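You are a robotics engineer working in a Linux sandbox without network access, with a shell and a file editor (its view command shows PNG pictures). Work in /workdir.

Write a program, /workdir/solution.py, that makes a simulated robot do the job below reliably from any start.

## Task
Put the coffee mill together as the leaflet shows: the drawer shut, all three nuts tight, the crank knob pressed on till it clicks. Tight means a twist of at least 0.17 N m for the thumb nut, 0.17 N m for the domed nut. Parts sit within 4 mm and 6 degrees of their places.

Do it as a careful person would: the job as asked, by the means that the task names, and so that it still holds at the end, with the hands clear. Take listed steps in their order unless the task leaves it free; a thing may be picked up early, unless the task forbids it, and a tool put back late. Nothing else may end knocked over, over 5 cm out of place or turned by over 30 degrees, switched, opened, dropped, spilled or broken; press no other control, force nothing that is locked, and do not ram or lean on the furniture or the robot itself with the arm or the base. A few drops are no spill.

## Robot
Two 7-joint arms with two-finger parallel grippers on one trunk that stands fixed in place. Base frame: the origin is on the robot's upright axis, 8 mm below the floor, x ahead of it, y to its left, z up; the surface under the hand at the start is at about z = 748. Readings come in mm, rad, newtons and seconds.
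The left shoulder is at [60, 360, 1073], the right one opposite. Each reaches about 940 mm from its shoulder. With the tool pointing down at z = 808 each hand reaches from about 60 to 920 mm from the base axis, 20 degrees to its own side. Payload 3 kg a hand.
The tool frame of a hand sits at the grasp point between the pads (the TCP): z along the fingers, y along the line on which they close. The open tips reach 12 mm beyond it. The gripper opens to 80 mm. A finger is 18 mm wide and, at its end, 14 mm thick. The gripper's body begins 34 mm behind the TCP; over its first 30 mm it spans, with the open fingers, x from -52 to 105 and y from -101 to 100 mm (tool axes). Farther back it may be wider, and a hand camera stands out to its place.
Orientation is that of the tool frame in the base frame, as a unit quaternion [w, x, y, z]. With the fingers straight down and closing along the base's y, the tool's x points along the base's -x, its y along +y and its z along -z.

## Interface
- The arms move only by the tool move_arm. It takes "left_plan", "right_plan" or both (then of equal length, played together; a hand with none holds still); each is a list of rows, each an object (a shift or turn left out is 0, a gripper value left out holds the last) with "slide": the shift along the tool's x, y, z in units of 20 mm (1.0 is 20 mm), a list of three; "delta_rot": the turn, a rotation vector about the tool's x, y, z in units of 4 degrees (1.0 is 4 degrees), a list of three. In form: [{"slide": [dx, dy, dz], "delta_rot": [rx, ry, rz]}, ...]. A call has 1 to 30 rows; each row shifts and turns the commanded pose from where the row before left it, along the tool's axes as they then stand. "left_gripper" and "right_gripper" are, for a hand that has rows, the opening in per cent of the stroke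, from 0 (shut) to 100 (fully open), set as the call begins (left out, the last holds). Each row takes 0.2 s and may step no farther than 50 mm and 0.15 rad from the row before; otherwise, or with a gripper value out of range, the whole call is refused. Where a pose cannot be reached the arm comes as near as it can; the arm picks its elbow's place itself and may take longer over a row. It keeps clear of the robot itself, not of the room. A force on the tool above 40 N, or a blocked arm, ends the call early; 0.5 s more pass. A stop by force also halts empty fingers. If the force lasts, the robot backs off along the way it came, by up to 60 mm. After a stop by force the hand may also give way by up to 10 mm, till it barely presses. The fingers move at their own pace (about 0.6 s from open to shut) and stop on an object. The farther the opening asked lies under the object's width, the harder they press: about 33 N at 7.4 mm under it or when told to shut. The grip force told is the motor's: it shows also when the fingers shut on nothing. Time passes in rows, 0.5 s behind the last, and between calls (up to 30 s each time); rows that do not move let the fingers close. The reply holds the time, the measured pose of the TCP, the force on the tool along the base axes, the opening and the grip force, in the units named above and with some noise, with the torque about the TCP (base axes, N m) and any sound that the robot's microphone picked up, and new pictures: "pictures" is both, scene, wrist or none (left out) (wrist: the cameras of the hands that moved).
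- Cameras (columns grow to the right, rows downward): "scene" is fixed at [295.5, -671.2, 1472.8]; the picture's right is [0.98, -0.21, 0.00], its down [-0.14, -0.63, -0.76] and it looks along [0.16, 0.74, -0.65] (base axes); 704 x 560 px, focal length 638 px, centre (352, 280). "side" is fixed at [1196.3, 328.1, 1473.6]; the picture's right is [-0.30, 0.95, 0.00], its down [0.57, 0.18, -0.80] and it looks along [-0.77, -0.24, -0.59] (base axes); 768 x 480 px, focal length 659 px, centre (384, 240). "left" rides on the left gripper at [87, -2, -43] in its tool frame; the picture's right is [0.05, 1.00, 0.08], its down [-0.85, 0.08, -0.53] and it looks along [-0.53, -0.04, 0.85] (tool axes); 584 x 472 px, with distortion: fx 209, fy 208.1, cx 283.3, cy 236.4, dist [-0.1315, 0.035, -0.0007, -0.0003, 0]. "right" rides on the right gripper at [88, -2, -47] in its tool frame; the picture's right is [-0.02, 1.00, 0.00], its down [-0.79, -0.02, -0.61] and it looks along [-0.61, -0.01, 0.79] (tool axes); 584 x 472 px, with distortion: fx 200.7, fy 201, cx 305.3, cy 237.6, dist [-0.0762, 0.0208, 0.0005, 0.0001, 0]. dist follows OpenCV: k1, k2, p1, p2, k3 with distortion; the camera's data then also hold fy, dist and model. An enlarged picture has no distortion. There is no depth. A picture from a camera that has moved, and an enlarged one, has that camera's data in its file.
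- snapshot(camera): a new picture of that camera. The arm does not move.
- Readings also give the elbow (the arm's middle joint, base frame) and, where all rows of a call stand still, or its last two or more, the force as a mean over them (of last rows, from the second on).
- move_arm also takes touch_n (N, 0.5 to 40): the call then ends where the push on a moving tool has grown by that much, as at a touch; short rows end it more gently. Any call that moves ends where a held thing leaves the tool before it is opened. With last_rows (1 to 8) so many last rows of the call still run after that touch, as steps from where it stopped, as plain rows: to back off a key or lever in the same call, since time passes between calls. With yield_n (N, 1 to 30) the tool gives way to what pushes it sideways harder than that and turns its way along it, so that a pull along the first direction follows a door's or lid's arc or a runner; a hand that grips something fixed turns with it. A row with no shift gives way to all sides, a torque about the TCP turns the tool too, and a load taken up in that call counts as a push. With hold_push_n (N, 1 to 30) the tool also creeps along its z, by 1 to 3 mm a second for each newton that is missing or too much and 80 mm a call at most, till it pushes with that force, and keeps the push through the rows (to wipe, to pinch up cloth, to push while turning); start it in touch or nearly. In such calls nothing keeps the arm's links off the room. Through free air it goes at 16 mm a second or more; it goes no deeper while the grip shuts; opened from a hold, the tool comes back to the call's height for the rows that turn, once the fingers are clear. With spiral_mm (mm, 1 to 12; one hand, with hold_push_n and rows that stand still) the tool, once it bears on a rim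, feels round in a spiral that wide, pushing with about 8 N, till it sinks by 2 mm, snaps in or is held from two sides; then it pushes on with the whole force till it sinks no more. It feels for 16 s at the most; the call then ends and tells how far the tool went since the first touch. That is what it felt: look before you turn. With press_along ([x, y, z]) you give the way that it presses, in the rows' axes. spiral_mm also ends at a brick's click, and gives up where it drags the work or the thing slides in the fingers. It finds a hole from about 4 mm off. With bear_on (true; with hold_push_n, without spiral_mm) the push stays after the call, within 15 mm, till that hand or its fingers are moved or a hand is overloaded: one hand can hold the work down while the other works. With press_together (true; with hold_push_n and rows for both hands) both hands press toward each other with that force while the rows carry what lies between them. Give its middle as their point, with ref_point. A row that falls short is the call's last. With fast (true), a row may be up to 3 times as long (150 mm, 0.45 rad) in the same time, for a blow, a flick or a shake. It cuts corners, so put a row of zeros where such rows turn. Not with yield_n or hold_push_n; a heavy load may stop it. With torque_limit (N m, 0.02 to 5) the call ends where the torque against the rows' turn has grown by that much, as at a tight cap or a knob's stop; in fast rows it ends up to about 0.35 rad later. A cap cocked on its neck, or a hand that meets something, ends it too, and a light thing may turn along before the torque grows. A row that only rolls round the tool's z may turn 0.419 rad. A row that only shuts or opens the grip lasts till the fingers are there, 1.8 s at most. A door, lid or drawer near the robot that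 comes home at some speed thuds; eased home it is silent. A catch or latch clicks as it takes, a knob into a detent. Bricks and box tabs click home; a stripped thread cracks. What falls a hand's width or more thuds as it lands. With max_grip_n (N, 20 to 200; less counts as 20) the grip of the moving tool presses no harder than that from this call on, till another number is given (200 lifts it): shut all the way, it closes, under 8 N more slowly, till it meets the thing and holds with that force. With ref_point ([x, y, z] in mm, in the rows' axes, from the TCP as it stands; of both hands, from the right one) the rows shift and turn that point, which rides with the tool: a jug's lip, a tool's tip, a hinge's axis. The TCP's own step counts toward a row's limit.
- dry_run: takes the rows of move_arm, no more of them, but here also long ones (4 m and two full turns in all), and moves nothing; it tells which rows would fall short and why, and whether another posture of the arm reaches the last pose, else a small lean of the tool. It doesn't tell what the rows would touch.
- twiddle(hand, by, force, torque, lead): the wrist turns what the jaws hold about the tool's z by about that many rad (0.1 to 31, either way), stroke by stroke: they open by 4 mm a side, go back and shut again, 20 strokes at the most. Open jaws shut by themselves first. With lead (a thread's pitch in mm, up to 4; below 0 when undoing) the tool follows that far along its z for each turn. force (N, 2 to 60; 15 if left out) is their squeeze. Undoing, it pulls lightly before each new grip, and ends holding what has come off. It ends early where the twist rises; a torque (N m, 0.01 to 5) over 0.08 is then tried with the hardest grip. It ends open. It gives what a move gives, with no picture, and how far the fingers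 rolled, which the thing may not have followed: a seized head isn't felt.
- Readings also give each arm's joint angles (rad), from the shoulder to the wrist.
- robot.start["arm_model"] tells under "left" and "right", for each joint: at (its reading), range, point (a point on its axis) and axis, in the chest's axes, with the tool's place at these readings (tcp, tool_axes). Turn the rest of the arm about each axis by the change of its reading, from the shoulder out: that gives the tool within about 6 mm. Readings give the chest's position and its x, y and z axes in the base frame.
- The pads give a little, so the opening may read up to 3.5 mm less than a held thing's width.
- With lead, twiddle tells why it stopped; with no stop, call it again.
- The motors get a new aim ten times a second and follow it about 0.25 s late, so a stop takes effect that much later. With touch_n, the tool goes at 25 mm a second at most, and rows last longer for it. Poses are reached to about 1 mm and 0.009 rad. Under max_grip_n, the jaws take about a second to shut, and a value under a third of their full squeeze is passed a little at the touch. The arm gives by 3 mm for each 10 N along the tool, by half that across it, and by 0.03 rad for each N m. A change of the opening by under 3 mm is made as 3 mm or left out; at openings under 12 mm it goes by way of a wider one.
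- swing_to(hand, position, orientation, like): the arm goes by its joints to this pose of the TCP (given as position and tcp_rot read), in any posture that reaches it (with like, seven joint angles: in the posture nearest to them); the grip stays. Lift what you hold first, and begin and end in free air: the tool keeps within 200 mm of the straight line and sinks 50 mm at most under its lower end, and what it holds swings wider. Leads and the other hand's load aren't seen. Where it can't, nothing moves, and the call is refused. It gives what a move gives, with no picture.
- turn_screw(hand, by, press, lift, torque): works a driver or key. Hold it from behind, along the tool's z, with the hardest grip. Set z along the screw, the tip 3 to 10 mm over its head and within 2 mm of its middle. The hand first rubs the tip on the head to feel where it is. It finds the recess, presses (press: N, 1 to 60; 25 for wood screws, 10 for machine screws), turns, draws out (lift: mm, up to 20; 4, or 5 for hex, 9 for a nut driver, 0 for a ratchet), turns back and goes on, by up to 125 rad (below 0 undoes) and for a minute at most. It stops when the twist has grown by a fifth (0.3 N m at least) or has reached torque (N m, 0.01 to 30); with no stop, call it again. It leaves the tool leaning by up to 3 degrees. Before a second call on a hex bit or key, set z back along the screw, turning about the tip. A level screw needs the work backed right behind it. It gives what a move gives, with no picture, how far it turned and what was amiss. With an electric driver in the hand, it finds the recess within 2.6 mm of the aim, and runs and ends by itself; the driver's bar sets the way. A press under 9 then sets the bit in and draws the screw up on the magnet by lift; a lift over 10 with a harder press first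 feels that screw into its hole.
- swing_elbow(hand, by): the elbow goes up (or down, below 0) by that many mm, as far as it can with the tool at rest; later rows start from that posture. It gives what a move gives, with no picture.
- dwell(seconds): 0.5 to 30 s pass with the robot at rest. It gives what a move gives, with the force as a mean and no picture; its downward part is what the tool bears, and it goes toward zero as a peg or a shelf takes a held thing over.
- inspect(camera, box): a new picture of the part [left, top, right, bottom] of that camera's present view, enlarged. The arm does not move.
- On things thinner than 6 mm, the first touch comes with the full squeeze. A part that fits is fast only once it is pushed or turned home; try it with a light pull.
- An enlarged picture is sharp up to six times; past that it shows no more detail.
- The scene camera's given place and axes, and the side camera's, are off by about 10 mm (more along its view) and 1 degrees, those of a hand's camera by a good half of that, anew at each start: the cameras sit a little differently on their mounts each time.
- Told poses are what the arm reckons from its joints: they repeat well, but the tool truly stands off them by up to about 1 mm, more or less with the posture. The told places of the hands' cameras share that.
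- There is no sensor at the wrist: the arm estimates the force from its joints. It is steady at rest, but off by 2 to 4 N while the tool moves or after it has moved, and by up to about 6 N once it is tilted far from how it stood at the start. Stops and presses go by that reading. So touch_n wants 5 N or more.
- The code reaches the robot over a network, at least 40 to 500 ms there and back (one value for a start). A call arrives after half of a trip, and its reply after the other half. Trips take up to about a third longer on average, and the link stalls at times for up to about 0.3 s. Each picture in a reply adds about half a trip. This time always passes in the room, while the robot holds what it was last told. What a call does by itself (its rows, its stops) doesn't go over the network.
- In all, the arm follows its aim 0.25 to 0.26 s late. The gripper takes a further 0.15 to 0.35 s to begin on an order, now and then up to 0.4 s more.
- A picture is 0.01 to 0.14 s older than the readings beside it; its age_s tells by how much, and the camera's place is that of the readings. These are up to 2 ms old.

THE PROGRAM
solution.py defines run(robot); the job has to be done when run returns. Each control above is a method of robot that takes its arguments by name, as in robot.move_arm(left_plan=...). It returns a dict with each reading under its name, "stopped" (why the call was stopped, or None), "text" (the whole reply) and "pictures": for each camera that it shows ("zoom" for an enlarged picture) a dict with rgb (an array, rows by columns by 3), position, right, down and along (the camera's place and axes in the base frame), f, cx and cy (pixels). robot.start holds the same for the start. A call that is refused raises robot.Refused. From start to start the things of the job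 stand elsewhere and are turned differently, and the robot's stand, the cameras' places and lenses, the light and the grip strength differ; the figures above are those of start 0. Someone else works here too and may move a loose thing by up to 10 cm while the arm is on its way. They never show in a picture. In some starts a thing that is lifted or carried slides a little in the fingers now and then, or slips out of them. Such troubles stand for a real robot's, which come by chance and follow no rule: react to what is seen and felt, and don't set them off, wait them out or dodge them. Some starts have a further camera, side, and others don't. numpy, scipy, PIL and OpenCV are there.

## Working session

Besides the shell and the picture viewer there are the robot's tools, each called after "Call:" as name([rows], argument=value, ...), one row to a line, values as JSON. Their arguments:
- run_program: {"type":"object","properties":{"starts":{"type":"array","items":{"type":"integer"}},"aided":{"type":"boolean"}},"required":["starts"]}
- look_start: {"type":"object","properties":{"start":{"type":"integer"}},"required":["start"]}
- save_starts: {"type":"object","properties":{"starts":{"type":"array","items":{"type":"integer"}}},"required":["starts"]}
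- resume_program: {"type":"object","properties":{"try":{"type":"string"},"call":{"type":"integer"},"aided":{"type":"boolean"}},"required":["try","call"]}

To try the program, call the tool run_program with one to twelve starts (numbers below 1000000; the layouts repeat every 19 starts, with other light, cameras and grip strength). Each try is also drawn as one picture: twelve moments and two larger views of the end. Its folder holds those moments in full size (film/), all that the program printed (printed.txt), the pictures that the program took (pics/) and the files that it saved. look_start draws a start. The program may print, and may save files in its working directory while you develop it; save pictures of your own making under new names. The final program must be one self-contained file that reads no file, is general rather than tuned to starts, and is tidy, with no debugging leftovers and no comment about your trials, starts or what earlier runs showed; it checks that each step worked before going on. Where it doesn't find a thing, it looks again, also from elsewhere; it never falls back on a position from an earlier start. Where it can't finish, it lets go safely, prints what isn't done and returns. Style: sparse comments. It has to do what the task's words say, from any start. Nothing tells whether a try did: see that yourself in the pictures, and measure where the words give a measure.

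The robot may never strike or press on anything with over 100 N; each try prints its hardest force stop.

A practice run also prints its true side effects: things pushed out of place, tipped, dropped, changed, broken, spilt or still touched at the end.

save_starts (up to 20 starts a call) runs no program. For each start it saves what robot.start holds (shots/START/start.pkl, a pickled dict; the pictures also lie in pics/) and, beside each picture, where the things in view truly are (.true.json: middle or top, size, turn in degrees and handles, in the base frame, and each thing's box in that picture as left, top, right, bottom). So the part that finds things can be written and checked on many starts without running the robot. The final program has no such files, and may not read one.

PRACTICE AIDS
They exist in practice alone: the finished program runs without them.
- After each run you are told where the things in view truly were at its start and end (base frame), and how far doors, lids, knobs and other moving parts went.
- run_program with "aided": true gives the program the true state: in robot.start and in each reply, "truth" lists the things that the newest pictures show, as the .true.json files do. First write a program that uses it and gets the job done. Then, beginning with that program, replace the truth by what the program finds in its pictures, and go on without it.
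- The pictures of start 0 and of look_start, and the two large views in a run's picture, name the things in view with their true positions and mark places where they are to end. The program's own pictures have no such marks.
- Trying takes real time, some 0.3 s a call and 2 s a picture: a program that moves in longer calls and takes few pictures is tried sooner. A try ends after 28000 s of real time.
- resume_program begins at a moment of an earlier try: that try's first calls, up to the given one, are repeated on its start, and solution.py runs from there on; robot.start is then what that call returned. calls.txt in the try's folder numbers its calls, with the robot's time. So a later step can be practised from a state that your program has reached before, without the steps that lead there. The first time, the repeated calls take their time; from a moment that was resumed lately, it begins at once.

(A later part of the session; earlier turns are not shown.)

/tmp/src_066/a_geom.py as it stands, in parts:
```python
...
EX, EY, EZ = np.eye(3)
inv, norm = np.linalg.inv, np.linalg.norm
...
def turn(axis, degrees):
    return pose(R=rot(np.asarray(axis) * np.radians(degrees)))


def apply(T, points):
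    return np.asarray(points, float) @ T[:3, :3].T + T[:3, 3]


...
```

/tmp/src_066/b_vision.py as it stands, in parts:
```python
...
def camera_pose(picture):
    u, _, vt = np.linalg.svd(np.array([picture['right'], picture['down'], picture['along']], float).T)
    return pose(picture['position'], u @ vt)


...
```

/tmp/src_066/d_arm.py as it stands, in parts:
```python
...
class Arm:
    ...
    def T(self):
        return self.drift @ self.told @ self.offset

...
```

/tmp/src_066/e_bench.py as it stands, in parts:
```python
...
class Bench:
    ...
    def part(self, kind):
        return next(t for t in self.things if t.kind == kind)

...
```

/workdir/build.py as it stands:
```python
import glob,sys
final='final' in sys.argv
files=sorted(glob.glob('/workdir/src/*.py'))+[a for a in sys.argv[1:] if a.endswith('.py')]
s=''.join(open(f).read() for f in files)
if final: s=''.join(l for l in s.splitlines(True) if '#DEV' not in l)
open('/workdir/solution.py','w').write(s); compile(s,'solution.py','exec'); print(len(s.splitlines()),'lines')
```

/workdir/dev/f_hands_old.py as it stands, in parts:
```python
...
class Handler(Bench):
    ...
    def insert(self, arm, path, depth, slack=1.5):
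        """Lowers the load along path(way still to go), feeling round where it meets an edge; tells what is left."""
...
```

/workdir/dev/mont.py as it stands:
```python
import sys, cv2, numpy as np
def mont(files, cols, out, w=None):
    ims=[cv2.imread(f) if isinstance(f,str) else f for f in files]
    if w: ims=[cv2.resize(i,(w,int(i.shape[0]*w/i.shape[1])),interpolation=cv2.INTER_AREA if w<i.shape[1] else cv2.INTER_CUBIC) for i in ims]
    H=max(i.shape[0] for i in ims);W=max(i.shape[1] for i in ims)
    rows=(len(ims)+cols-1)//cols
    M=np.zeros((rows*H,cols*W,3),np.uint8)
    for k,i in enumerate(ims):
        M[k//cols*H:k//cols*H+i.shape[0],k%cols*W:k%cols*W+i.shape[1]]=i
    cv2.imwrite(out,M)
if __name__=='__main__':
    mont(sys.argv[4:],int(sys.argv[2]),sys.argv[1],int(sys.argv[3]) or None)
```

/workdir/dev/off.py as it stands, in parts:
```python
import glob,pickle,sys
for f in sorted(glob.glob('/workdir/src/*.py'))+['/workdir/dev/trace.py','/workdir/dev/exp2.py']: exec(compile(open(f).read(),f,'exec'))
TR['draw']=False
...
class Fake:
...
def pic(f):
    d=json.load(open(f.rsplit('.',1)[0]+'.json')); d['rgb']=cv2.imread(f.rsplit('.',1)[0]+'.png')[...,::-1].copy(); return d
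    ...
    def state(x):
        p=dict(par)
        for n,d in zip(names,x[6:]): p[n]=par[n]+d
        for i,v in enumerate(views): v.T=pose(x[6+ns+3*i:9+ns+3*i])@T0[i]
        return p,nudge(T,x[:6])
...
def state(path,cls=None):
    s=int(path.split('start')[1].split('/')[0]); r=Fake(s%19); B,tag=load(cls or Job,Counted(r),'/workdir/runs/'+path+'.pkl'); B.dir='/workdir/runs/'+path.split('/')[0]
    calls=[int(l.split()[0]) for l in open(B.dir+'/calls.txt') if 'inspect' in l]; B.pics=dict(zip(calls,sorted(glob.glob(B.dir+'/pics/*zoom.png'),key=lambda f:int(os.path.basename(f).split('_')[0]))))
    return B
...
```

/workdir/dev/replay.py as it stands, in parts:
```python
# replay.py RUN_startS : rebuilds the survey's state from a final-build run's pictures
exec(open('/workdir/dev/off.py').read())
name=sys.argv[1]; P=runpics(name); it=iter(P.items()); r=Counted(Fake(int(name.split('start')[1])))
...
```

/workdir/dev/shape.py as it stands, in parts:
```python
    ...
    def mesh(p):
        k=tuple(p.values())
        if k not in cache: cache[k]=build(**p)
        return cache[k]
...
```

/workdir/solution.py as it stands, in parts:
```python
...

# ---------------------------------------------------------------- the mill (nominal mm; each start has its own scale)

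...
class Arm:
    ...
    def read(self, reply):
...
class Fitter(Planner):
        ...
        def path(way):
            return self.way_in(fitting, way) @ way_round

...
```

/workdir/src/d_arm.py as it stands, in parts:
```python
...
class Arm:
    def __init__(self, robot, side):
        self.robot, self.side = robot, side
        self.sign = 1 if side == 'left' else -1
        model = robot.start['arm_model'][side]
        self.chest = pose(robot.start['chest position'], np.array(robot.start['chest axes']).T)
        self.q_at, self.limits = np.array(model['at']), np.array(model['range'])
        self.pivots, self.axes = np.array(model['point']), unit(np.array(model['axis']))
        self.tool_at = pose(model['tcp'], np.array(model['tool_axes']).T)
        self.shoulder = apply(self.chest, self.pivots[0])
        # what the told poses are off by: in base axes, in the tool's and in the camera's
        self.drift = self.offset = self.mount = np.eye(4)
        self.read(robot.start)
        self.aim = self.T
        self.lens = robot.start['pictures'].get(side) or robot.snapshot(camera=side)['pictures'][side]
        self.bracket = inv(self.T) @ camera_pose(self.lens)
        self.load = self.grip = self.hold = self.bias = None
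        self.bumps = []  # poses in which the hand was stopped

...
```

```bash
cd /workdir && cat src/e_survey.py | grep -v "#DEV"; cat > /tmp/lint.py <<'EOF'
import ast,re,collections,builtins
s=open('/workdir/solution.py').read(); t=ast.parse(s)
words=collections.Counter(re.findall(r'[A-Za-z_]\w*',s))
names=set()
for n in ast.walk(t):
    if isinstance(n,(ast.FunctionDef,ast.ClassDef)): names.add(n.name)
    if isinstance(n,ast.Name) and isinstance(n.ctx,ast.Store): names.add(n.id)
    if isinstance(n,ast.Attribute) and isinstance(n.ctx,ast.Store): names.add(n.attr)
    if isinstance(n,ast.alias): names.add(n.asname or n.name)
    if isinstance(n,ast.arg): names.add(n.arg)
    if isinstance(n,ast.ExceptHandler) and n.name: names.add(n.name)
print('once:',[n for n in names if words[n]==1])
print('undefined:',{n.id for n in ast.walk(t) if isinstance(n,ast.Name) and n.id not in names and not hasattr(builtins,n.id)})
st={n.attr for n in ast.walk(t) if isinstance(n,ast.Attribute) and isinstance(n.ctx,ast.Store)}
ld={n.attr for n in ast.walk(t) if isinstance(n,ast.Attribute) and isinstance(n.ctx,ast.Load)}
print('attrs never read:',st-ld)
for f in ast.walk(t):
    if isinstance(f,ast.FunctionDef):
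        S={n.id for n in ast.walk(f) if isinstance(n,ast.Name) and isinstance(n.ctx,ast.Store)}|{a.arg for a in f.args.args}
        L={n.id for n in ast.walk(f) if isinstance(n,ast.Name) and isinstance(n.ctx,ast.Load)}
        if S-L-{'_','self'}: print('unused in',f.name,S-L-{'_','self'})
print('longest',max(map(len,s.splitlines())))
EOF
python3 /tmp/lint.py
```

```text
# ---------------------------------------------------------------- finding things

MILL_FIT, GOOD_FIT, SURE_FIT = 0.34, 0.42, 0.5
LEVEL, PROPPED = [3, 3, 0.05, 0, 0, 5], [3, 3, 4, 5, 5, 5]
WORKSPACE = (240, 960, -560, 720)
LARGEST_FIRST = ['drawer', 'hopper', 'bridge', 'rest', 'crank', 'lid', 'lid', 'ring', 'holder', 'spindle', 'setting ring',
                 'knob', 'sleeve', 'thumb nut', 'thumb nut', 'domed nut']

# T: the pose at which the mesh meets this one view; pads: whether it is the mesh of the hand's own pads
Sighting = namedtuple('Sighting', 'arm view mesh T pads')


def around(point, reach):
    return point[0] - reach, point[0] + reach, point[1] - reach, point[1] + reach


def showing(maps, point):
    return [m.view for m in maps if m.view.inside(m.view.project(point))]


def covered(maps, things):
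    return [edges.covered([thing.solid for thing in things]) for edges in maps]


class Survey(Bench):
    def scan(self, arm):
        """Six enlarged pictures that cover the table under and before the hand."""
        eye = (arm.T @ arm.camera)[:3, 3]
        ground = shift(*eye[:2], self.table) @ turn(EZ, lean_and_yaw(arm.T)[1])
        return arm, [arm.look(apply(ground, oblong(*ahead, *aside, 0) * (eye[2] - self.table)))
                     for ahead in ((-0.22, 0.26), (0.2, 0.76), (0.7, 1.5)) for aside in ((-0.56, 0.03), (-0.03, 0.56))]

    def edge_map(self, arm, tiles):
        tiles = [arm.view(*tile.source) for tile in tiles]
        ground = shift(*tiles[0].eye[:2], self.table) @ turn(EZ, lean_and_yaw(tiles[0].source[1])[1])
        return EdgeMap(mosaic(tiles, apply(ground, oblong(-0.28, 1.5, -0.66, 0.66, 0) * (tiles[0].eye[2] - self.table))))

    def fit_case(self, T, edges, reach):
        """The case near T in one view, whatever its scale and the camera's errors make its height seem."""
        mesh, stances = case_mesh(), [pose((0, 0, self.table + z), T) @ turn(EZ, yaw) for z in range(-30, 41, 10) for yaw in (-3, 0, 3)]
        score, T = (search(mesh, stances, [edges], around(T[:3, 3], reach), 3, 1) or [(0.0, T)])[0]
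        return (*fit(mesh, T, [edges.view], [5, 5, 10, 0.5, 0.5, 3], 4), score)

    def spot_case(self, maps):
        stances, best = [shift(z=self.table + z) @ turn(EZ, yaw) for z in (-12, 16) for yaw in np.arange(0, 180, 4.5)], (0.0, None)
        for edges in maps:
            for _, T in search(case_mesh(), stances, [edges], WORKSPACE, 5, 3):
                T, quality, score = self.fit_case(T, edges, 45)
                if min(quality, score) > GOOD_FIT and quality + score > best[0]:
                    best = quality + score, shift(*T[:2, 3], self.table) @ turn(EZ, yaw_of(T))
        return best[1]

    def sight_case(self, arm, view):
        edges = EdgeMap(mosaic([view], apply(self.case.T, oblong(-200, 200, -200, 200, 0)), 450))
        mesh, T = case_mesh(), self.fit_case(self.case.T, edges, 90)[0]
        return Sighting(arm, view, mesh, fit(mesh, T, [view], [3, 3, 5, 0.5, 0.5, 1], 2)[0], False)

    def sight_pads(self, arm, view):
        mesh, (_, tool) = pads_mesh(view.source[2]), view.blockers.pop()
        fits = [fit(mesh, tool @ shift(z=z), [view], [1, 1, 2, 0, 0, 0.5], 2, axes=tool) for z in range(-15, 16, 3)]
        return Sighting(arm, view, mesh, best_fit(fits)[0], True)

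    def calibrate(self, sightings):
        """Finds the mill's scale, the case's pose and what each arm's told poses are off by, so that all sightings agree."""
        matches = [Match(s.mesh, s.T, s.view, s.view.blockers, 3.0) for s in sightings]
        eyes = [camera_pose(s.view.source[0]) for s in sightings]
        prior = np.r_[30, 30, 30, 5, 3, [4, 4, 9, 0.8, 0.8, 0.8, 0.5, 0.5, 0.6, 0.5, 0.5] * 2]

        def state(x):
            errors = {arm: (pose(d[6:9]), shift(*d[9:]), nudge(np.eye(4), d)) for arm, d in zip(self.arms, x[5:].reshape(2, -1))}
            return nudge(self.case.T, np.r_[x[:3], 0, 0, x[3]]), 1 + x[4] / 100, errors

        def place(x):
            case, scale, errors = state(x)
            out = []
            for s, match, eye in zip(sightings, matches, eyes):
                drift, offset, mount = errors[s.arm]
                points = apply(drift @ s.view.source[1] @ offset, match.points) if s.pads else apply(case, match.points * scale)
                out.append(match.across(s.view.project(points, drift @ eye @ mount)))
            return out

        x = settle(matches, place, np.zeros(len(prior)), prior, [200, 60, 15, 4, 2, 1.3, 1.0])
        quality = [match.pull(at, 1.2)[1].mean() for match, at in zip(matches, place(x))]
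        if sorted(quality)[1] < GOOD_FIT:
            raise Trouble('the views of the case do not agree')
        self.case.T, scale, errors = state(x)
        self.table = self.case.T[2, 3]
        self.set_scale(scale)
        for arm in self.arms:
            arm.drift, arm.offset, arm.mount = errors[arm]

    def measure_up(self):
        """Looks at the case and at the pads with both hands and calibrates by them; gives a scan from over the case."""
        sightings, scans = [], []
        for arm in sorted(self.arms, key=lambda arm: -norm(arm.shoulder - self.case.middle)):
            way = (self.case.middle - arm.shoulder)[:2]
            places = [[*(arm.shoulder[:2] + unit(way) * r), 0] for r in np.arange(np.clip(norm(way), 400, 680), 330, -20)]
            x, y, _ = next((p for p in places if self.berth(self.other(arm), p) is not None), places[-1])
            for yaw, height in ((-75, 285), (0, 285), (75, 285), (0, 410)):
                self.travel(arm, tool_pose((x, y, self.table + height), arm.bearing((x, y)) + yaw), 80)
                view = arm.look(apply(self.case.T, lathe((110, 0), (105, 95), (70, 170)).V))
                sightings.append(self.sight_case(arm, view))
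            scans.append(self.scan(arm))
        self.calibrate(sightings)
        for arm in self.arms:
            for opening, y0, y1 in ((80, 36, 54), (80, -54, -36), (24, -25, 25)):
                arm.fingers(opening)
                sightings.append(self.sight_pads(arm, arm.look(apply(arm.T, block(-11, 11, y0, y1, -13, 20).V))))
        self.calibrate(sightings)
        return scans

    def vantage(self, points, places, but=None):
        """Takes a free hand to one of the places, turned so that its camera sees the points; tells which."""
        cloud, solids, options = self.cloud(), self.solids(points.mean(0), but), []
        for arm in (arm for arm in self.arms if not arm.load):
            handy = (*(arm.shoulder[:2] + [430, 0]), self.table + 360)
            for k, p in enumerate([*places, *np.linspace(places[-1], handy, 4)[1:]]):
                for twist in range(-120, 121, 40):
                    T = arm.drawn_in(tool_pose(p, arm.easy_yaw(p) + twist), 50)
                    x, y, z = apply(inv(T @ arm.camera), points).T
                    seen = (np.abs(x) < z) & (y > -0.9 * z) & (y < 0.38 * z) & ~hidden(points, (T @ arm.camera)[:3, 3], solids)
                    remote = 0.5 * k ** 0.7 + 4 * (k >= len(places)) + norm(T[:3, 3] - p) / 100
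                    options.append((arm.strain(T) - 10 * seen.mean() + remote + arm.miss(T)[0] / 800, arm, T))
        for cost, arm, T in sorted(options, key=lambda option: option[0]):
            if cost < np.inf and self.room(arm, T, 80, cloud) > 22 and self.reaches(arm, T):
                self.travel(arm, T, 80)
                return arm
        raise Trouble('found no place to look from')

    def find_front(self):
        """Turns the case's model so that its front is the side with the bright plate."""
        x, z = np.mgrid[-38:39:2, 65:72:2].reshape(2, -1)
        places = [(aside, *place) for place in ((-130, 250), (-170, 320), (-90, 210)) for aside in (0, -100, 100)]
        for T in sorted((self.case.T, self.case.T @ turn(EZ, 180)), key=lambda T: -T[0, 1]):
            strip = apply(T, np.c_[x, 0 * x - CASE_FRONT - 0.3, z] * self.scale)
            view = self.vantage(strip + 3 * EZ, apply(T, places)).look(self.case.corners())
            pixels = view.project(strip)
            if (view.inside(pixels) & ~hidden(strip + EZ, view.eye, self.solids(strip[0]) + view.blockers)).mean() > 0.7:
                light = sample(view.rgb, pixels)[:, :2].mean(1) + 5
                ratio = np.percentile(light[np.abs(x) < 21], 65) / np.percentile(light[np.abs(x) > 27], 65)
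                self.case.T = T if ratio > 1.3 else T @ turn(EZ, 180)
                return
        raise Trouble('neither the front nor the back of the case can be seen')

    def resting(self, thing, tilt, height=0.0):
        """The pose of a thing that lies on the table with that tilt, its middle over the base's origin."""
        x, y, _ = apply(tilt, thing.mesh.corners().mean(0))
        return shift(-x, -y, self.table + height - apply(tilt, thing.mesh.V)[:, 2].min()) @ tilt

    def lies(self, thing):
        """The usual ways for a thing to lie, and the others."""
        upright = [self.resting(thing, np.eye(4), z) for z in (0, REST_TOP)]
        tipped = [self.resting(thing, tilt) for tilt in TIPPED.get(thing.kind, [])]
        if thing.kind in ('knob', 'holder') or thing.kind == 'spindle' and self.ground is not None:
            return upright[:1] + tipped[:1], tipped[1:]
        return upright if thing.kind == 'bridge' else upright[:1], tipped

    def candidates(self, thing, maps, area, lies):
        """Where the thing may be, as (pose, quality), if it lies in one of the given ways."""
        mesh, stances, found = thing.mesh, [], []
        step = np.clip(np.ptp(mesh.V, axis=0)[:2].min() / 12, 2, 4).round()
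        for T in lies:
            n = TURNS.get(thing.kind, ROUND) if abs(T[2, 2]) > 0.999 else 1
            radius = norm(apply(T, mesh.V)[:, :2], axis=1).max()
            yaws = [0] if n == ROUND else np.arange(0, 360 / n, np.degrees(1.6 * step / radius))
            stances += [turn(EZ, yaw) @ T for yaw in yaws]
        for _, T in search(mesh, stances, maps, area, step, 8) if stances else []:
            views = showing(maps, apply(T, mesh.corners().mean(0)))
            found += [self.judge(thing, T, views, [3, 3, 0.3, 0, 0, 6], 4)] if views else []
        return sorted(found, key=lambda f: -f[1])

    def judge(self, thing, T, views, prior, reach):
        """The pose of a thing near T, and how much what lies there looks like it."""
        T, quality = self.refit(thing, views, prior, reach, T)
        points = apply(T, thing.mesh.cloud()[::3])
        others, colours = self.solids(points.mean(0), thing), [np.zeros((1, 3))]
        for view in views:
            pixels = view.project(points[~hidden(points, view.eye, others + view.blockers)])
            colours.append(sample(view.rgb, pixels[view.inside(pixels)]))
        r, g, b = np.log(np.median(np.vstack(colours), axis=0) + 8.0)
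        colour = np.array([r - g, g - b, (r + g + b) / 3])
        off_colour = norm(colour - np.clip(colour, *STUFF.get(thing.kind, WOOD)))
        overlap = [t.encloses(points).mean() - 0.4 * (t.kind != 'leaflet') for t in self.things
                   if t is not thing and t.size < 2.5 * thing.size or t.kind == 'leaflet']
        unseen = 1 - max(map(len, colours)) / len(points)
        sunk = self.table - points[:, 2].min()
        doubts = [min(0.4 * off_colour, 0.2), 0.5 * max(overlap, default=0), unseen - 0.55, 0.1 * (sunk - 1.2)]
        if thing.kind == 'drawer' and T[2, 2] < -0.9:
            doubts.append(0.11)  # all the edges of an upturned drawer show on an upright one too
        if thing.kind in LOOK_ALIKE and all(box_gap(mesh.box(), at, points) > 4 for mesh, at in others):
            doubts.append(0.03 * (-sunk - 4))
        return T, quality - np.maximum(doubts, 0).sum()

    def recognise(self, thing, views, leeway=0.0):
        """Corrects a loose thing's pose by close views; tells whether it is there."""
        T, quality = self.judge(thing, thing.T, views, LEVEL, 5)
        reverse, inverse = (pose(thing.middle) @ turn(axis, 180) @ pose(-thing.middle) @ thing.T for axis in (EZ, EX))
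        if thing.kind == 'thumb nut':
            T, quality = clearly_better(self.judge(thing, inverse, views, LEVEL, 5), (T, quality))
        if thing.kind == 'setting ring':
            hole = square_hole().scaled(self.scale)
            yaw = max((0, -30, 30), key=lambda yaw: fit(hole, T @ turn(EZ, yaw), views, [0.3, 0.3, 0, 0, 0, 1], 0.6)[1])
            T, quality = self.judge(thing, T @ turn(EZ, yaw), views, LEVEL, 2)
        if quality < 0.6:
            starts = (reverse, LEVEL), (thing.T, PROPPED), (shift(z=4) @ thing.T, PROPPED)
            T, quality = clearly_better(best_fit(self.judge(thing, P, views, prior, 4) for P, prior in starts), (T, quality))
        rival = 0.0
        if thing.kind in LOOK_ALIKE and T[2, 2] > -0.9:
            own, rival = (fit(self.meshes[kind], T, views, LEVEL, 3)[1] for kind in (thing.kind, LOOK_ALIKE[thing.kind]))
            rival -= own
        if quality + leeway + self.patience < (GOOD_FIT if thing.kind in STUFF else MILL_FIT) or rival > 0:
            return False
        thing.T = T
        return True

    def look_at(self, thing, poses):
        corners, wider = (np.vstack([apply(T, thing.mesh.corners(margin)) for T in poses]) for margin in (0, 15))
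        x, y, z = corners.mean(0)
        return self.vantage(corners, [(x, y, z + h) for h in (130, 220, 310)], thing).look(wider)

    def look_closer(self, thing, starts):
        """Looks from near at where the thing seems to be, trying every way that it may lie there."""
        views, level = [self.look_at(thing, [thing.T])], shift(z=thing.cloud()[:, 2].min() - self.table)
        found = [self.judge(thing, T, views, LEVEL, 5) for T in starts]
        if best_fit(found)[1] < 0.6:
            maps = [EdgeMap(mosaic(views, thing.corners(25)))]
            for lie in sum(self.lies(thing), []):
                found += [self.judge(thing, T, views, LEVEL, 3)
                          for T, _ in self.candidates(thing, maps, around(thing.middle, 80), [level @ lie])[:2]]
        found.sort(key=lambda f: -f[1])
        thing.T = clearly_better(best_fit(self.judge(thing, T, views, PROPPED, 4) for T, _ in found[:4]), found[0])[0]
        return self.recognise(thing, views)

    def single_out(self, thing, found):
        """Takes the best of the candidates if it is plainly the thing; else looks at them more closely."""
        def apart(A, B):
            return min(norm(apply(A @ S - B, thing.mesh.corners()), axis=1).max() for S in thing.turns()) > 16

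        found = sorted(found, key=lambda f: -f[1])
        found = [f for k, f in enumerate(found) if f[1] > 0.27 and all(apart(f[0], T) for T, _ in found[:k])]
        if not found or thing.kind not in self.grips and found[0][1] < 0.3:
            return False
        before, (thing.T, quality) = thing.T, found[0]
        wanted = LARGEST_FIRST.count(thing.kind) - sum(t.kind == thing.kind for t in self.things)
        sure = quality > SURE_FIT and sum(q > quality - 0.05 for _, q in found) <= wanted and thing.kind != 'domed nut'
        if sure or thing.kind not in self.grips:
            return True
        places = np.array([apply(T, thing.mesh.corners().mean(0)) for T, _ in found])
        alike = norm(places - places[:, None], axis=2) < 20
        for k in [k for k in range(len(found)) if not alike[k, :k].any()][:6]:
            thing.T = found[k][0]
            if self.look_closer(thing, [found[j][0] for j in np.flatnonzero(alike[k])]):
                return True
        thing.T = before
        return False

    def find_leaflet(self, maps):
        stances = [shift(z=self.table) @ turn(EZ, yaw) for yaw in np.arange(-125, -55, 2.5)]
        views, found = [m.view for m in maps], []
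        for width in range(380, 470, 11):
            bars, solid = leaflet_meshes(width)
            rim = bars[0] + bars[1] + bars[2]
            for _, T in search(rim, stances, maps, (620, 940, -360, 600), 5, 2):
                T = fit(rim, T, views, [5, 5, 1, 0, 0, 2], 6, [self.case.solid])[0]
                quality = np.mean([fit(bar, T, views, [3, 1, 0, 0, 0, 0], 3, [self.case.solid], T)[1] for bar in bars])
                found.append((quality, Thing('leaflet', solid, T)))
        quality, leaflet = max(found, key=lambda f: f[0], default=(0, None))
        self.things += [leaflet] if quality > 0.25 else []

    def find_parts(self, maps):
        self.find_leaflet(covered(maps, self.things))
        missing = []
        for kind in LARGEST_FIRST:
            thing = Thing(kind, self.meshes[kind], np.eye(4))
            found = self.candidates(thing, covered(maps, self.things), WORKSPACE, self.lies(thing)[0])
            (self.things if self.single_out(thing, found) else missing).append(thing)
        for thing in missing:
            if thing.kind in self.grips:
                self.find_anywhere(thing)
                self.things.append(thing)

    def sweep(self, x, height):
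        """Scans from three places across the table."""
        scans = []
        for y in self.middle + np.array([-350, 0, 350]):
            arm = min(self.arms, key=lambda arm: abs(arm.shoulder[1] - y))
            self.travel(arm, tool_pose((x, y, self.table + height), 0), None if arm.load else 80)
            scans.append(self.scan(arm))
        return scans

    def find_anywhere(self, thing):
        for x, height in ((420, 390), (620, 390)):
            if self.find_in(thing, self.sweep(x, height), WORKSPACE):
                return
        self.patience = min(self.patience + 0.03, 0.09)
        raise Trouble(f'the {thing.kind} is nowhere to be seen')

    def check_others(self, thing, maps):
        """Follows up the loose parts that a falling or shifted thing has knocked aside."""
        for other in (t for t in self.loose() if t not in (thing, *(arm.load for arm in self.arms)) and t.size > thing.size / 4):
            views = showing(maps, other.middle)
            if views and self.judge(other, other.T, views, LEVEL, 2)[1] < GOOD_FIT:
                rest = covered(maps, [t for t in self.things if t not in (thing, other)])
                found = self.candidates(other, rest, around(other.middle, 80), sum(self.lies(other), []))
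                other.T = found[0][0] if found and found[0][1] > SURE_FIT else other.T

    def find_in(self, thing, scans, area):
        """Seeks the thing on the bare table, then before, in and on the other things."""
        maps, lies = [self.edge_map(*scan) for scan in scans], sum(self.lies(thing), [])
        self.check_others(thing, maps)
        others = [t for t in self.things if t is not thing]
        bare = covered(maps, others)
        if self.single_out(thing, [f for lie in lies for f in self.candidates(thing, bare, area, [lie])]):
            return True
        maps = covered(maps, [t for t in others if t.size < 1.2 * thing.size or t.kind == 'leaflet'])
        found = self.candidates(thing, maps, area, lies)
        for other in (t for t in others if t.kind in PERCHES and showing(maps, t.middle)):
            level = shift(z=other.T[2, 3] + PERCHES[other.kind] * self.scale - self.table)
            found += [(T, quality) for T, quality in self.candidates(thing, maps, around(other.middle, 80), level @ lies)
                      if box_gap(other.mesh.box(), other.T, apply(T, thing.mesh.V)) < 1]
        return self.single_out(thing, [f for f in found if f[1] > GOOD_FIT])

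    def find_again(self, thing):
        self.roomy, (x, y, _) = False, thing.middle
        arm = self.vantage(oblong(*around((x, y), 90), self.table + 20), [(x, y, self.table + 360)], thing)
        scan, area = self.scan(arm), around((x, y), 160)
        if thing is self.case:
            stances = [pose((0, 0, thing.T[2, 3]), thing.T) @ turn(EZ, yaw) for yaw in range(-88, 89, 4)]
            for _, T in search(self.mill_mesh(), stances, [self.edge_map(*scan)], area, 4, 1):
                self.shift_mill(T)
            self.sight_mill([arm.look(thing.corners(30))], 6)
            return
        T, quality = self.find_on_mill(thing)
        if quality > SURE_FIT or not self.find_in(thing, [scan], area):
            thing.T = T
            if quality + self.patience > GOOD_FIT:
                return
            self.find_anywhere(thing)
        thing.guesses = []

    def find_on_mill(self, thing):
        starts = [self.case.T @ T for T in thing.guesses]
        if not starts:
            return thing.T, 0.0
        thing.T = starts[len(starts) // 2]
        views = [self.look_at(thing, starts)]
        T, quality = best_fit(self.refit(thing, views, PROPPED, 4, T) for T in starts)
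        return T, quality

    def sight_mill(self, views, reach=2.0, moves=(np.eye(4),), least=0.0):
        """Corrects the pose of the mill as a whole, if the views show it off by at least that much."""
        mesh, prior = self.mill_mesh(), [reach, reach, 0.5, 0, 0, reach / 2]
        start = pose((*self.case.T[:2, 3], self.table), self.case.T)
        T, quality = best_fit(fit(mesh, start @ move, views, prior, reach) for move in moves)
        if quality < SURE_FIT and reach > 2:
            moves = [shift(x, y) @ turn(EZ, yaw) for x, y, _ in circle(6, 0, 6) for yaw in (-3, 3)]
            T, quality = clearly_better(best_fit(fit(mesh, start @ move, views, prior, reach) for move in moves), (T, quality))
        if quality + self.case.leeway < MILL_FIT:
            raise Trouble('the mill is not where it was', self.case)
        if not self.case.near(T, least):
            self.shift_mill(T)

    def survey(self):
        for arm in self.arms:
            arm.move(shift(z=max(self.table + 360 - arm.T[2, 3], 1)) @ arm.T, rest=0)
        self.things, scans = [], []
        for x in (395, 560):
            scans += self.sweep(x, 408)
            T = self.spot_case([self.edge_map(*scan) for scan in scans[-3:]])
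            if T is not None:
                break
        else:
            raise Trouble('the case is nowhere to be seen')
        self.case = Thing('case', self.meshes['case'], T)
        self.things, self.middle = [self.case], T[1, 3] - 50
        scans += self.measure_up()
        self.find_parts([self.edge_map(*scan) for scan in scans])
        self.find_front()
        self.ground = cv2.convexHull(np.float32(self.cloud()[:, :2]))
once: ['__add__']
undefined: set()
attrs never read: set()
unused in take {'lift', 'thing', 'hold'}
unused in carry {'pick'}
unused in dislodge {'thing'}
longest 136
```

```bash
cd /workdir && cat > /tmp/e.py <<'EOF'
import sys; sys.path.insert(0,'/workdir/dev'); from ed import *
sub("the mill (nominal mm; each start has its own scale)","the mill (nominal mm; its scale is measured)")
EOF
python3 /tmp/e.py; python3 build.py final; grep -n '#\|"""' solution.py | grep -i "start\|\btr[iy]\|\brun\|earlier\|seen" ; cat dev/off.py | cut -c1-220; ls runs/066_start150 runs/066_start150/pics | head -40
```

```text
2592 lines
75:    """Triangles, and the edges between them that can show in a picture."""
1388:        """Looks from near at where the thing seems to be, trying every way that it may lie there."""
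2066:    """Where to try next for a hole that has been missed so far; it is less sure along the camera's view."""
2375:        """Runs the nut down in strokes between two yaws; tells whether it then stands the twist that makes it tight."""
import glob,pickle,sys
for f in sorted(glob.glob('/workdir/src/*.py'))+['/workdir/dev/trace.py','/workdir/dev/exp2.py']: exec(compile(open(f).read(),f,'exec'))
TR['draw']=False
sys.path.insert(0,'/workdir/dev')
from mont import mont
class Fake:
    Refused=KeyError
    def __init__(s,n): s.start=pickle.load(open(f'/workdir/shots/{n}/start.pkl','rb'))
import json
def pic(f):
    d=json.load(open(f.rsplit('.',1)[0]+'.json')); d['rgb']=cv2.imread(f.rsplit('.',1)[0]+'.png')[...,::-1].copy(); return d
M0=pickle.load(open('/workdir/dev/case0.pkl','rb'))[2]
def shapefit(build,par,T,views,reaches,free=None,pprior=(1,1,.01,.01,.01,1),sprior=1.5,vprior=.1,others=()):
    names=[n for n in par if free is None or n in free]; ns=len(names); nv=len(views)
    x=np.zeros(6+ns+3*nv); prior=np.r_[pprior,[sprior]*ns,[vprior]*3*nv]; T0=[v.T for v in views]
    def state(x):
        p=dict(par)
        for n,d in zip(names,x[6:]): p[n]=par[n]+d
        for i,v in enumerate(views): v.T=pose(x[6+ns+3*i:9+ns+3*i])@T0[i]
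        return p,nudge(T,x[:6])
    for reach in reaches:
        p,Tn=state(x); ms=[Match(build(**p),Tn,v,[*others,*v.blockers],reach) for v in views]
        def place(x):
            p,Tn=state(x); V=build(**p).V
            return [a.across(a.view.project(apply(Tn,V[a.source[0][:,0]]*(1-a.source[1])+V[a.source[0][:,1]]*a.source[1]))) for a in ms]
        x=settle(ms,place,x,prior,[reach/2,reach/3.5])
    q=[round(float(a.pull(b,1.2)[1].mean()),2) for a,b in zip(ms,place(x))]
    p,Tn=state(x); print({k:round(float(v),2) for k,v in p.items()},ps(Tn),q)
    return p,Tn
def show(views,solids,cols=3,w=520,others=()): mont([np.ascontiguousarray(draw(v,solids,others)[::-1,::-1]) for v in views],cols,'/workdir/v/a.png',w)
def survey(s):
    d=sorted(glob.glob(f'/workdir/runs/*_start{s}/survey.pkl'))[-1]; LOG,TRU,start=pickle.load(open(d,'rb'))
    fs=sorted(glob.glob(d.replace('survey.pkl','pics/*zoom.png'))); assert len(fs)==len(LOG)
    class R: pass
    r=R(); r.start=start
    T={(t['name'],tuple(t['centre'])):t for l in TRU.values() for t in l}
    return r,[(*l,pic(f)) for l,f in zip(LOG,fs)],list(T.values())
ALL=[*range(19),25]

KIND={'mill case':'case','grounds drawer':'drawer','burr ring':'ring','burr spindle':'spindle','bean hopper':'hopper','bridge bar':'bridge','half lid':'lid','spacer sleeve':'sleeve','crank arm':'crank','crank knob':'knob
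def truths(s,TRU):
    import layouts
    out=[]
    for t in TRU+sum((layouts.things(k) for k in (s,s%19,s%19+19)),[]):
        k='leaflet' if 'leaf' in t['name'] else KIND.get(t['name'],t['name'])
        if not any(o['kind']==k and norm(np.subtract(o['centre'],t['centre'])[:2])<12 for o in out): out.append({**t,'kind':k})
    return out
def staged(s,cls=None,cal=True):
    r,L,TRU=survey(s); B=(cls or Survey)(r); AR={a.side:a for a in B.arms}
    if cal:
        T,sc,E=pickle.load(open(f'/workdir/dev/cal_{s}.pkl','rb')); B.set_scale(sc); B.case=Thing('case',B.meshes['case'],T); B.things=[B.case]; B.table=T[2,3]
        for a,e in zip(B.arms,E): a.drift,a.offset,a.mount=e
    V=[(l[0],AR[l[1]],AR[l[1]].view(l[4],l[2],l[3])) for l in L]; S=[v for v in V if v[0]=='scan']
    return B,V,[(S[k][1],[v[2] for v in S[k:k+6]]) for k in range(0,len(S),6)],truths(s,TRU)
def world(s,cls):
    r=Fake(s); B=cls(r)
    T,sc,E=pickle.load(open(f'/workdir/dev/cal_{s}.pkl','rb')); B.set_scale(sc); B.table=T[2,3]
    B.things=[Thing(k,B.meshes[k] if m is None else Mesh(*m),T) for k,m,T in pickle.load(open(f'/workdir/dev/world_{s}.pkl','rb'))]; B.case=B.things[0]
    return B
def topview(B,title='',k=.36,extra=()):
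    im=np.full((int(780*k),int(1250*k),3),255,np.uint8); px=lambda P:np.c_[(730-P[:,1])*k,(1000-P[:,0])*k].astype(np.int32)
    for a in B.arms:
        for r in (400,700): cv2.circle(im,tuple(px(a.shoulder[None])[0].tolist()),int(r*k),(230,230,230))
    for t in B.things:
        cv2.polylines(im,[cv2.convexHull(px(apply(t.T,t.mesh.V)))],True,(0,0,0)); cv2.putText(im,t.kind[:2],tuple((px(t.middle[None])[0]+[-7,3]).tolist()),0,.35,(255,0,0))
    cv2.polylines(im,[px(apply(B.case.T,oblong(-48,48,-195,-66,0)))],True,(0,0,255))
    for P,c in extra: cv2.polylines(im,[px(P)],True,c)
    cv2.putText(im,title,(5,16),0,.5,(0,0,200),1); cv2.rectangle(im,(0,0),im.shape[1::-1],0)
    return im
def state(path,cls=None):
    s=int(path.split('start')[1].split('/')[0]); r=Fake(s%19); B,tag=load(cls or Job,Counted(r),'/workdir/runs/'+path+'.pkl'); B.dir='/workdir/runs/'+path.split('/')[0]
    calls=[int(l.split()[0]) for l in open(B.dir+'/calls.txt') if 'inspect' in l]; B.pics=dict(zip(calls,sorted(glob.glob(B.dir+'/pics/*zoom.png'),key=lambda f:int(os.path.basename(f).split('_')[0]))))
    return B
def viewat(B,n,side,width):
    a=B.arms[side=='right']; p=pic(B.pics[n]); return a.view(p,camera_pose(p)@inv(a.bracket),width)
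def runpics(name):
    D='/workdir/runs/'+name
    calls=[int(l.split()[0]) for l in open(D+'/calls.txt') if 'inspect' in l]; fs=sorted(glob.glob(D+'/pics/*zoom.png'),key=lambda f:int(os.path.basename(f).split('_')[0]))
    print(len(calls),len(fs)); return dict(zip(calls,fs))
def seeing(pics,p,lo=0,hi=1e9):
    out=[]
    for n,f in pics.items():
        if lo<=n<=hi:
            d=json.load(open(f[:-4]+'.json')); X=apply(inv(camera_pose(d)),p); u=X[:2]/X[2]*d['f']+[d['cx'],d['cy']]
            if X[2]>0 and 0<u[0]<2*d['cx'] and 0<u[1]<2*d['cy']: out.append((n,round(d['f']/X[2],1),u.round().astype(int)))
    return out
def crops(pics,S,r=45,cols=6,w=250):
    ims=[]
    for n,k,u in S:
        im=cv2.imread(pics[n]); h=int(r*k); im=cv2.getRectSubPix(im,(2*h,2*h),(float(u[0]),float(u[1]))); im=cv2.resize(im,(w,w),interpolation=cv2.INTER_CUBIC)[::-1,::-1].copy(); cv2.putText(im,f'{n} {k}',(4,16),0,.5,(0,
    mont(ims,cols,'/workdir/v/a.png',w)
runs/066_start150:
calls.txt
film
film.png
log.txt
pics
printed.txt
solution.py
state_108.pkl
state_145.pkl
state_165.pkl
state_196.pkl
state_224.pkl
state_251.pkl
state_299.pkl
state_325.pkl
state_371.pkl
state_398.pkl
state_444.pkl
state_472.pkl
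state_496.pkl
state_502.pkl
state_548.pkl
state_586.pkl
state_618.pkl
state_629.pkl
state_672.pkl
state_710.pkl
state_740.pkl
state_82.pkl
state_866.pkl
state_882.pkl
state_933.pkl
state_950.pkl

runs/066_start150/pics:
000_left.json
000_left.png
000_right.json
000_right.png
```

```bash
cd /workdir && cat > /tmp/leaf.py <<'EOF'
exec(open('/workdir/dev/off.py').read())
import os
ims=[]
for s in range(150,162):
    d=f'066_start{s}'; st=sorted(int(f.split('_')[-1][:-4]) for f in glob.glob(f'/workdir/runs/{d}/state_*.pkl'))[0]
    B=state(f'{d}/state_{st}'); L=B.part('leaflet'); a=L.mesh.V[:,0].max()-10
    W,H=620,480; u,v=np.meshgrid(np.linspace(-a,a,W),np.linspace(1.55*a,0,H))
    P=apply(L.T@turn(EX,54),np.c_[u.ravel(),v.ravel(),0*u.ravel()])
    out=np.zeros((H*W,3),np.uint8); best=np.zeros(H*W)
    for n,f in B.pics.items():
        if n>st: continue
        p=pic(f); X=apply(inv(camera_pose(p)),P); px=X[:,:2]/np.maximum(X[:,2:],1)*p['f']+[p['cx'],p['cy']]
        h,w=p['rgb'].shape[:2]; ok=(X[:,2]>0)&(px>1).all(1)&(px<[w-2,h-2]).all(1)
        if p['position'][2]<B.table+400: continue
        q=ok*(1000-n)
        im=cv2.remap(p['rgb'],px[:,0].reshape(H,W).astype('f4'),px[:,1].reshape(H,W).astype('f4'),cv2.INTER_CUBIC).reshape(-1,3)
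        q=ok/ norm(np.array(p['position'])-P.mean(0))
        m=q>best*1.01; out[m]=im[m]; best[m]=q[m]
    im=np.ascontiguousarray(out.reshape(H,W,3)[...,::-1]); cv2.putText(im,str(s),(540,24),0,.8,(0,0,255),2); ims.append(im)
mont(ims[:6],3,'/workdir/v/a.png',620); mont(ims[6:],3,'/workdir/v/b.png',620)
EOF
python3 /tmp/leaf.py
```

```text
(no output)
```

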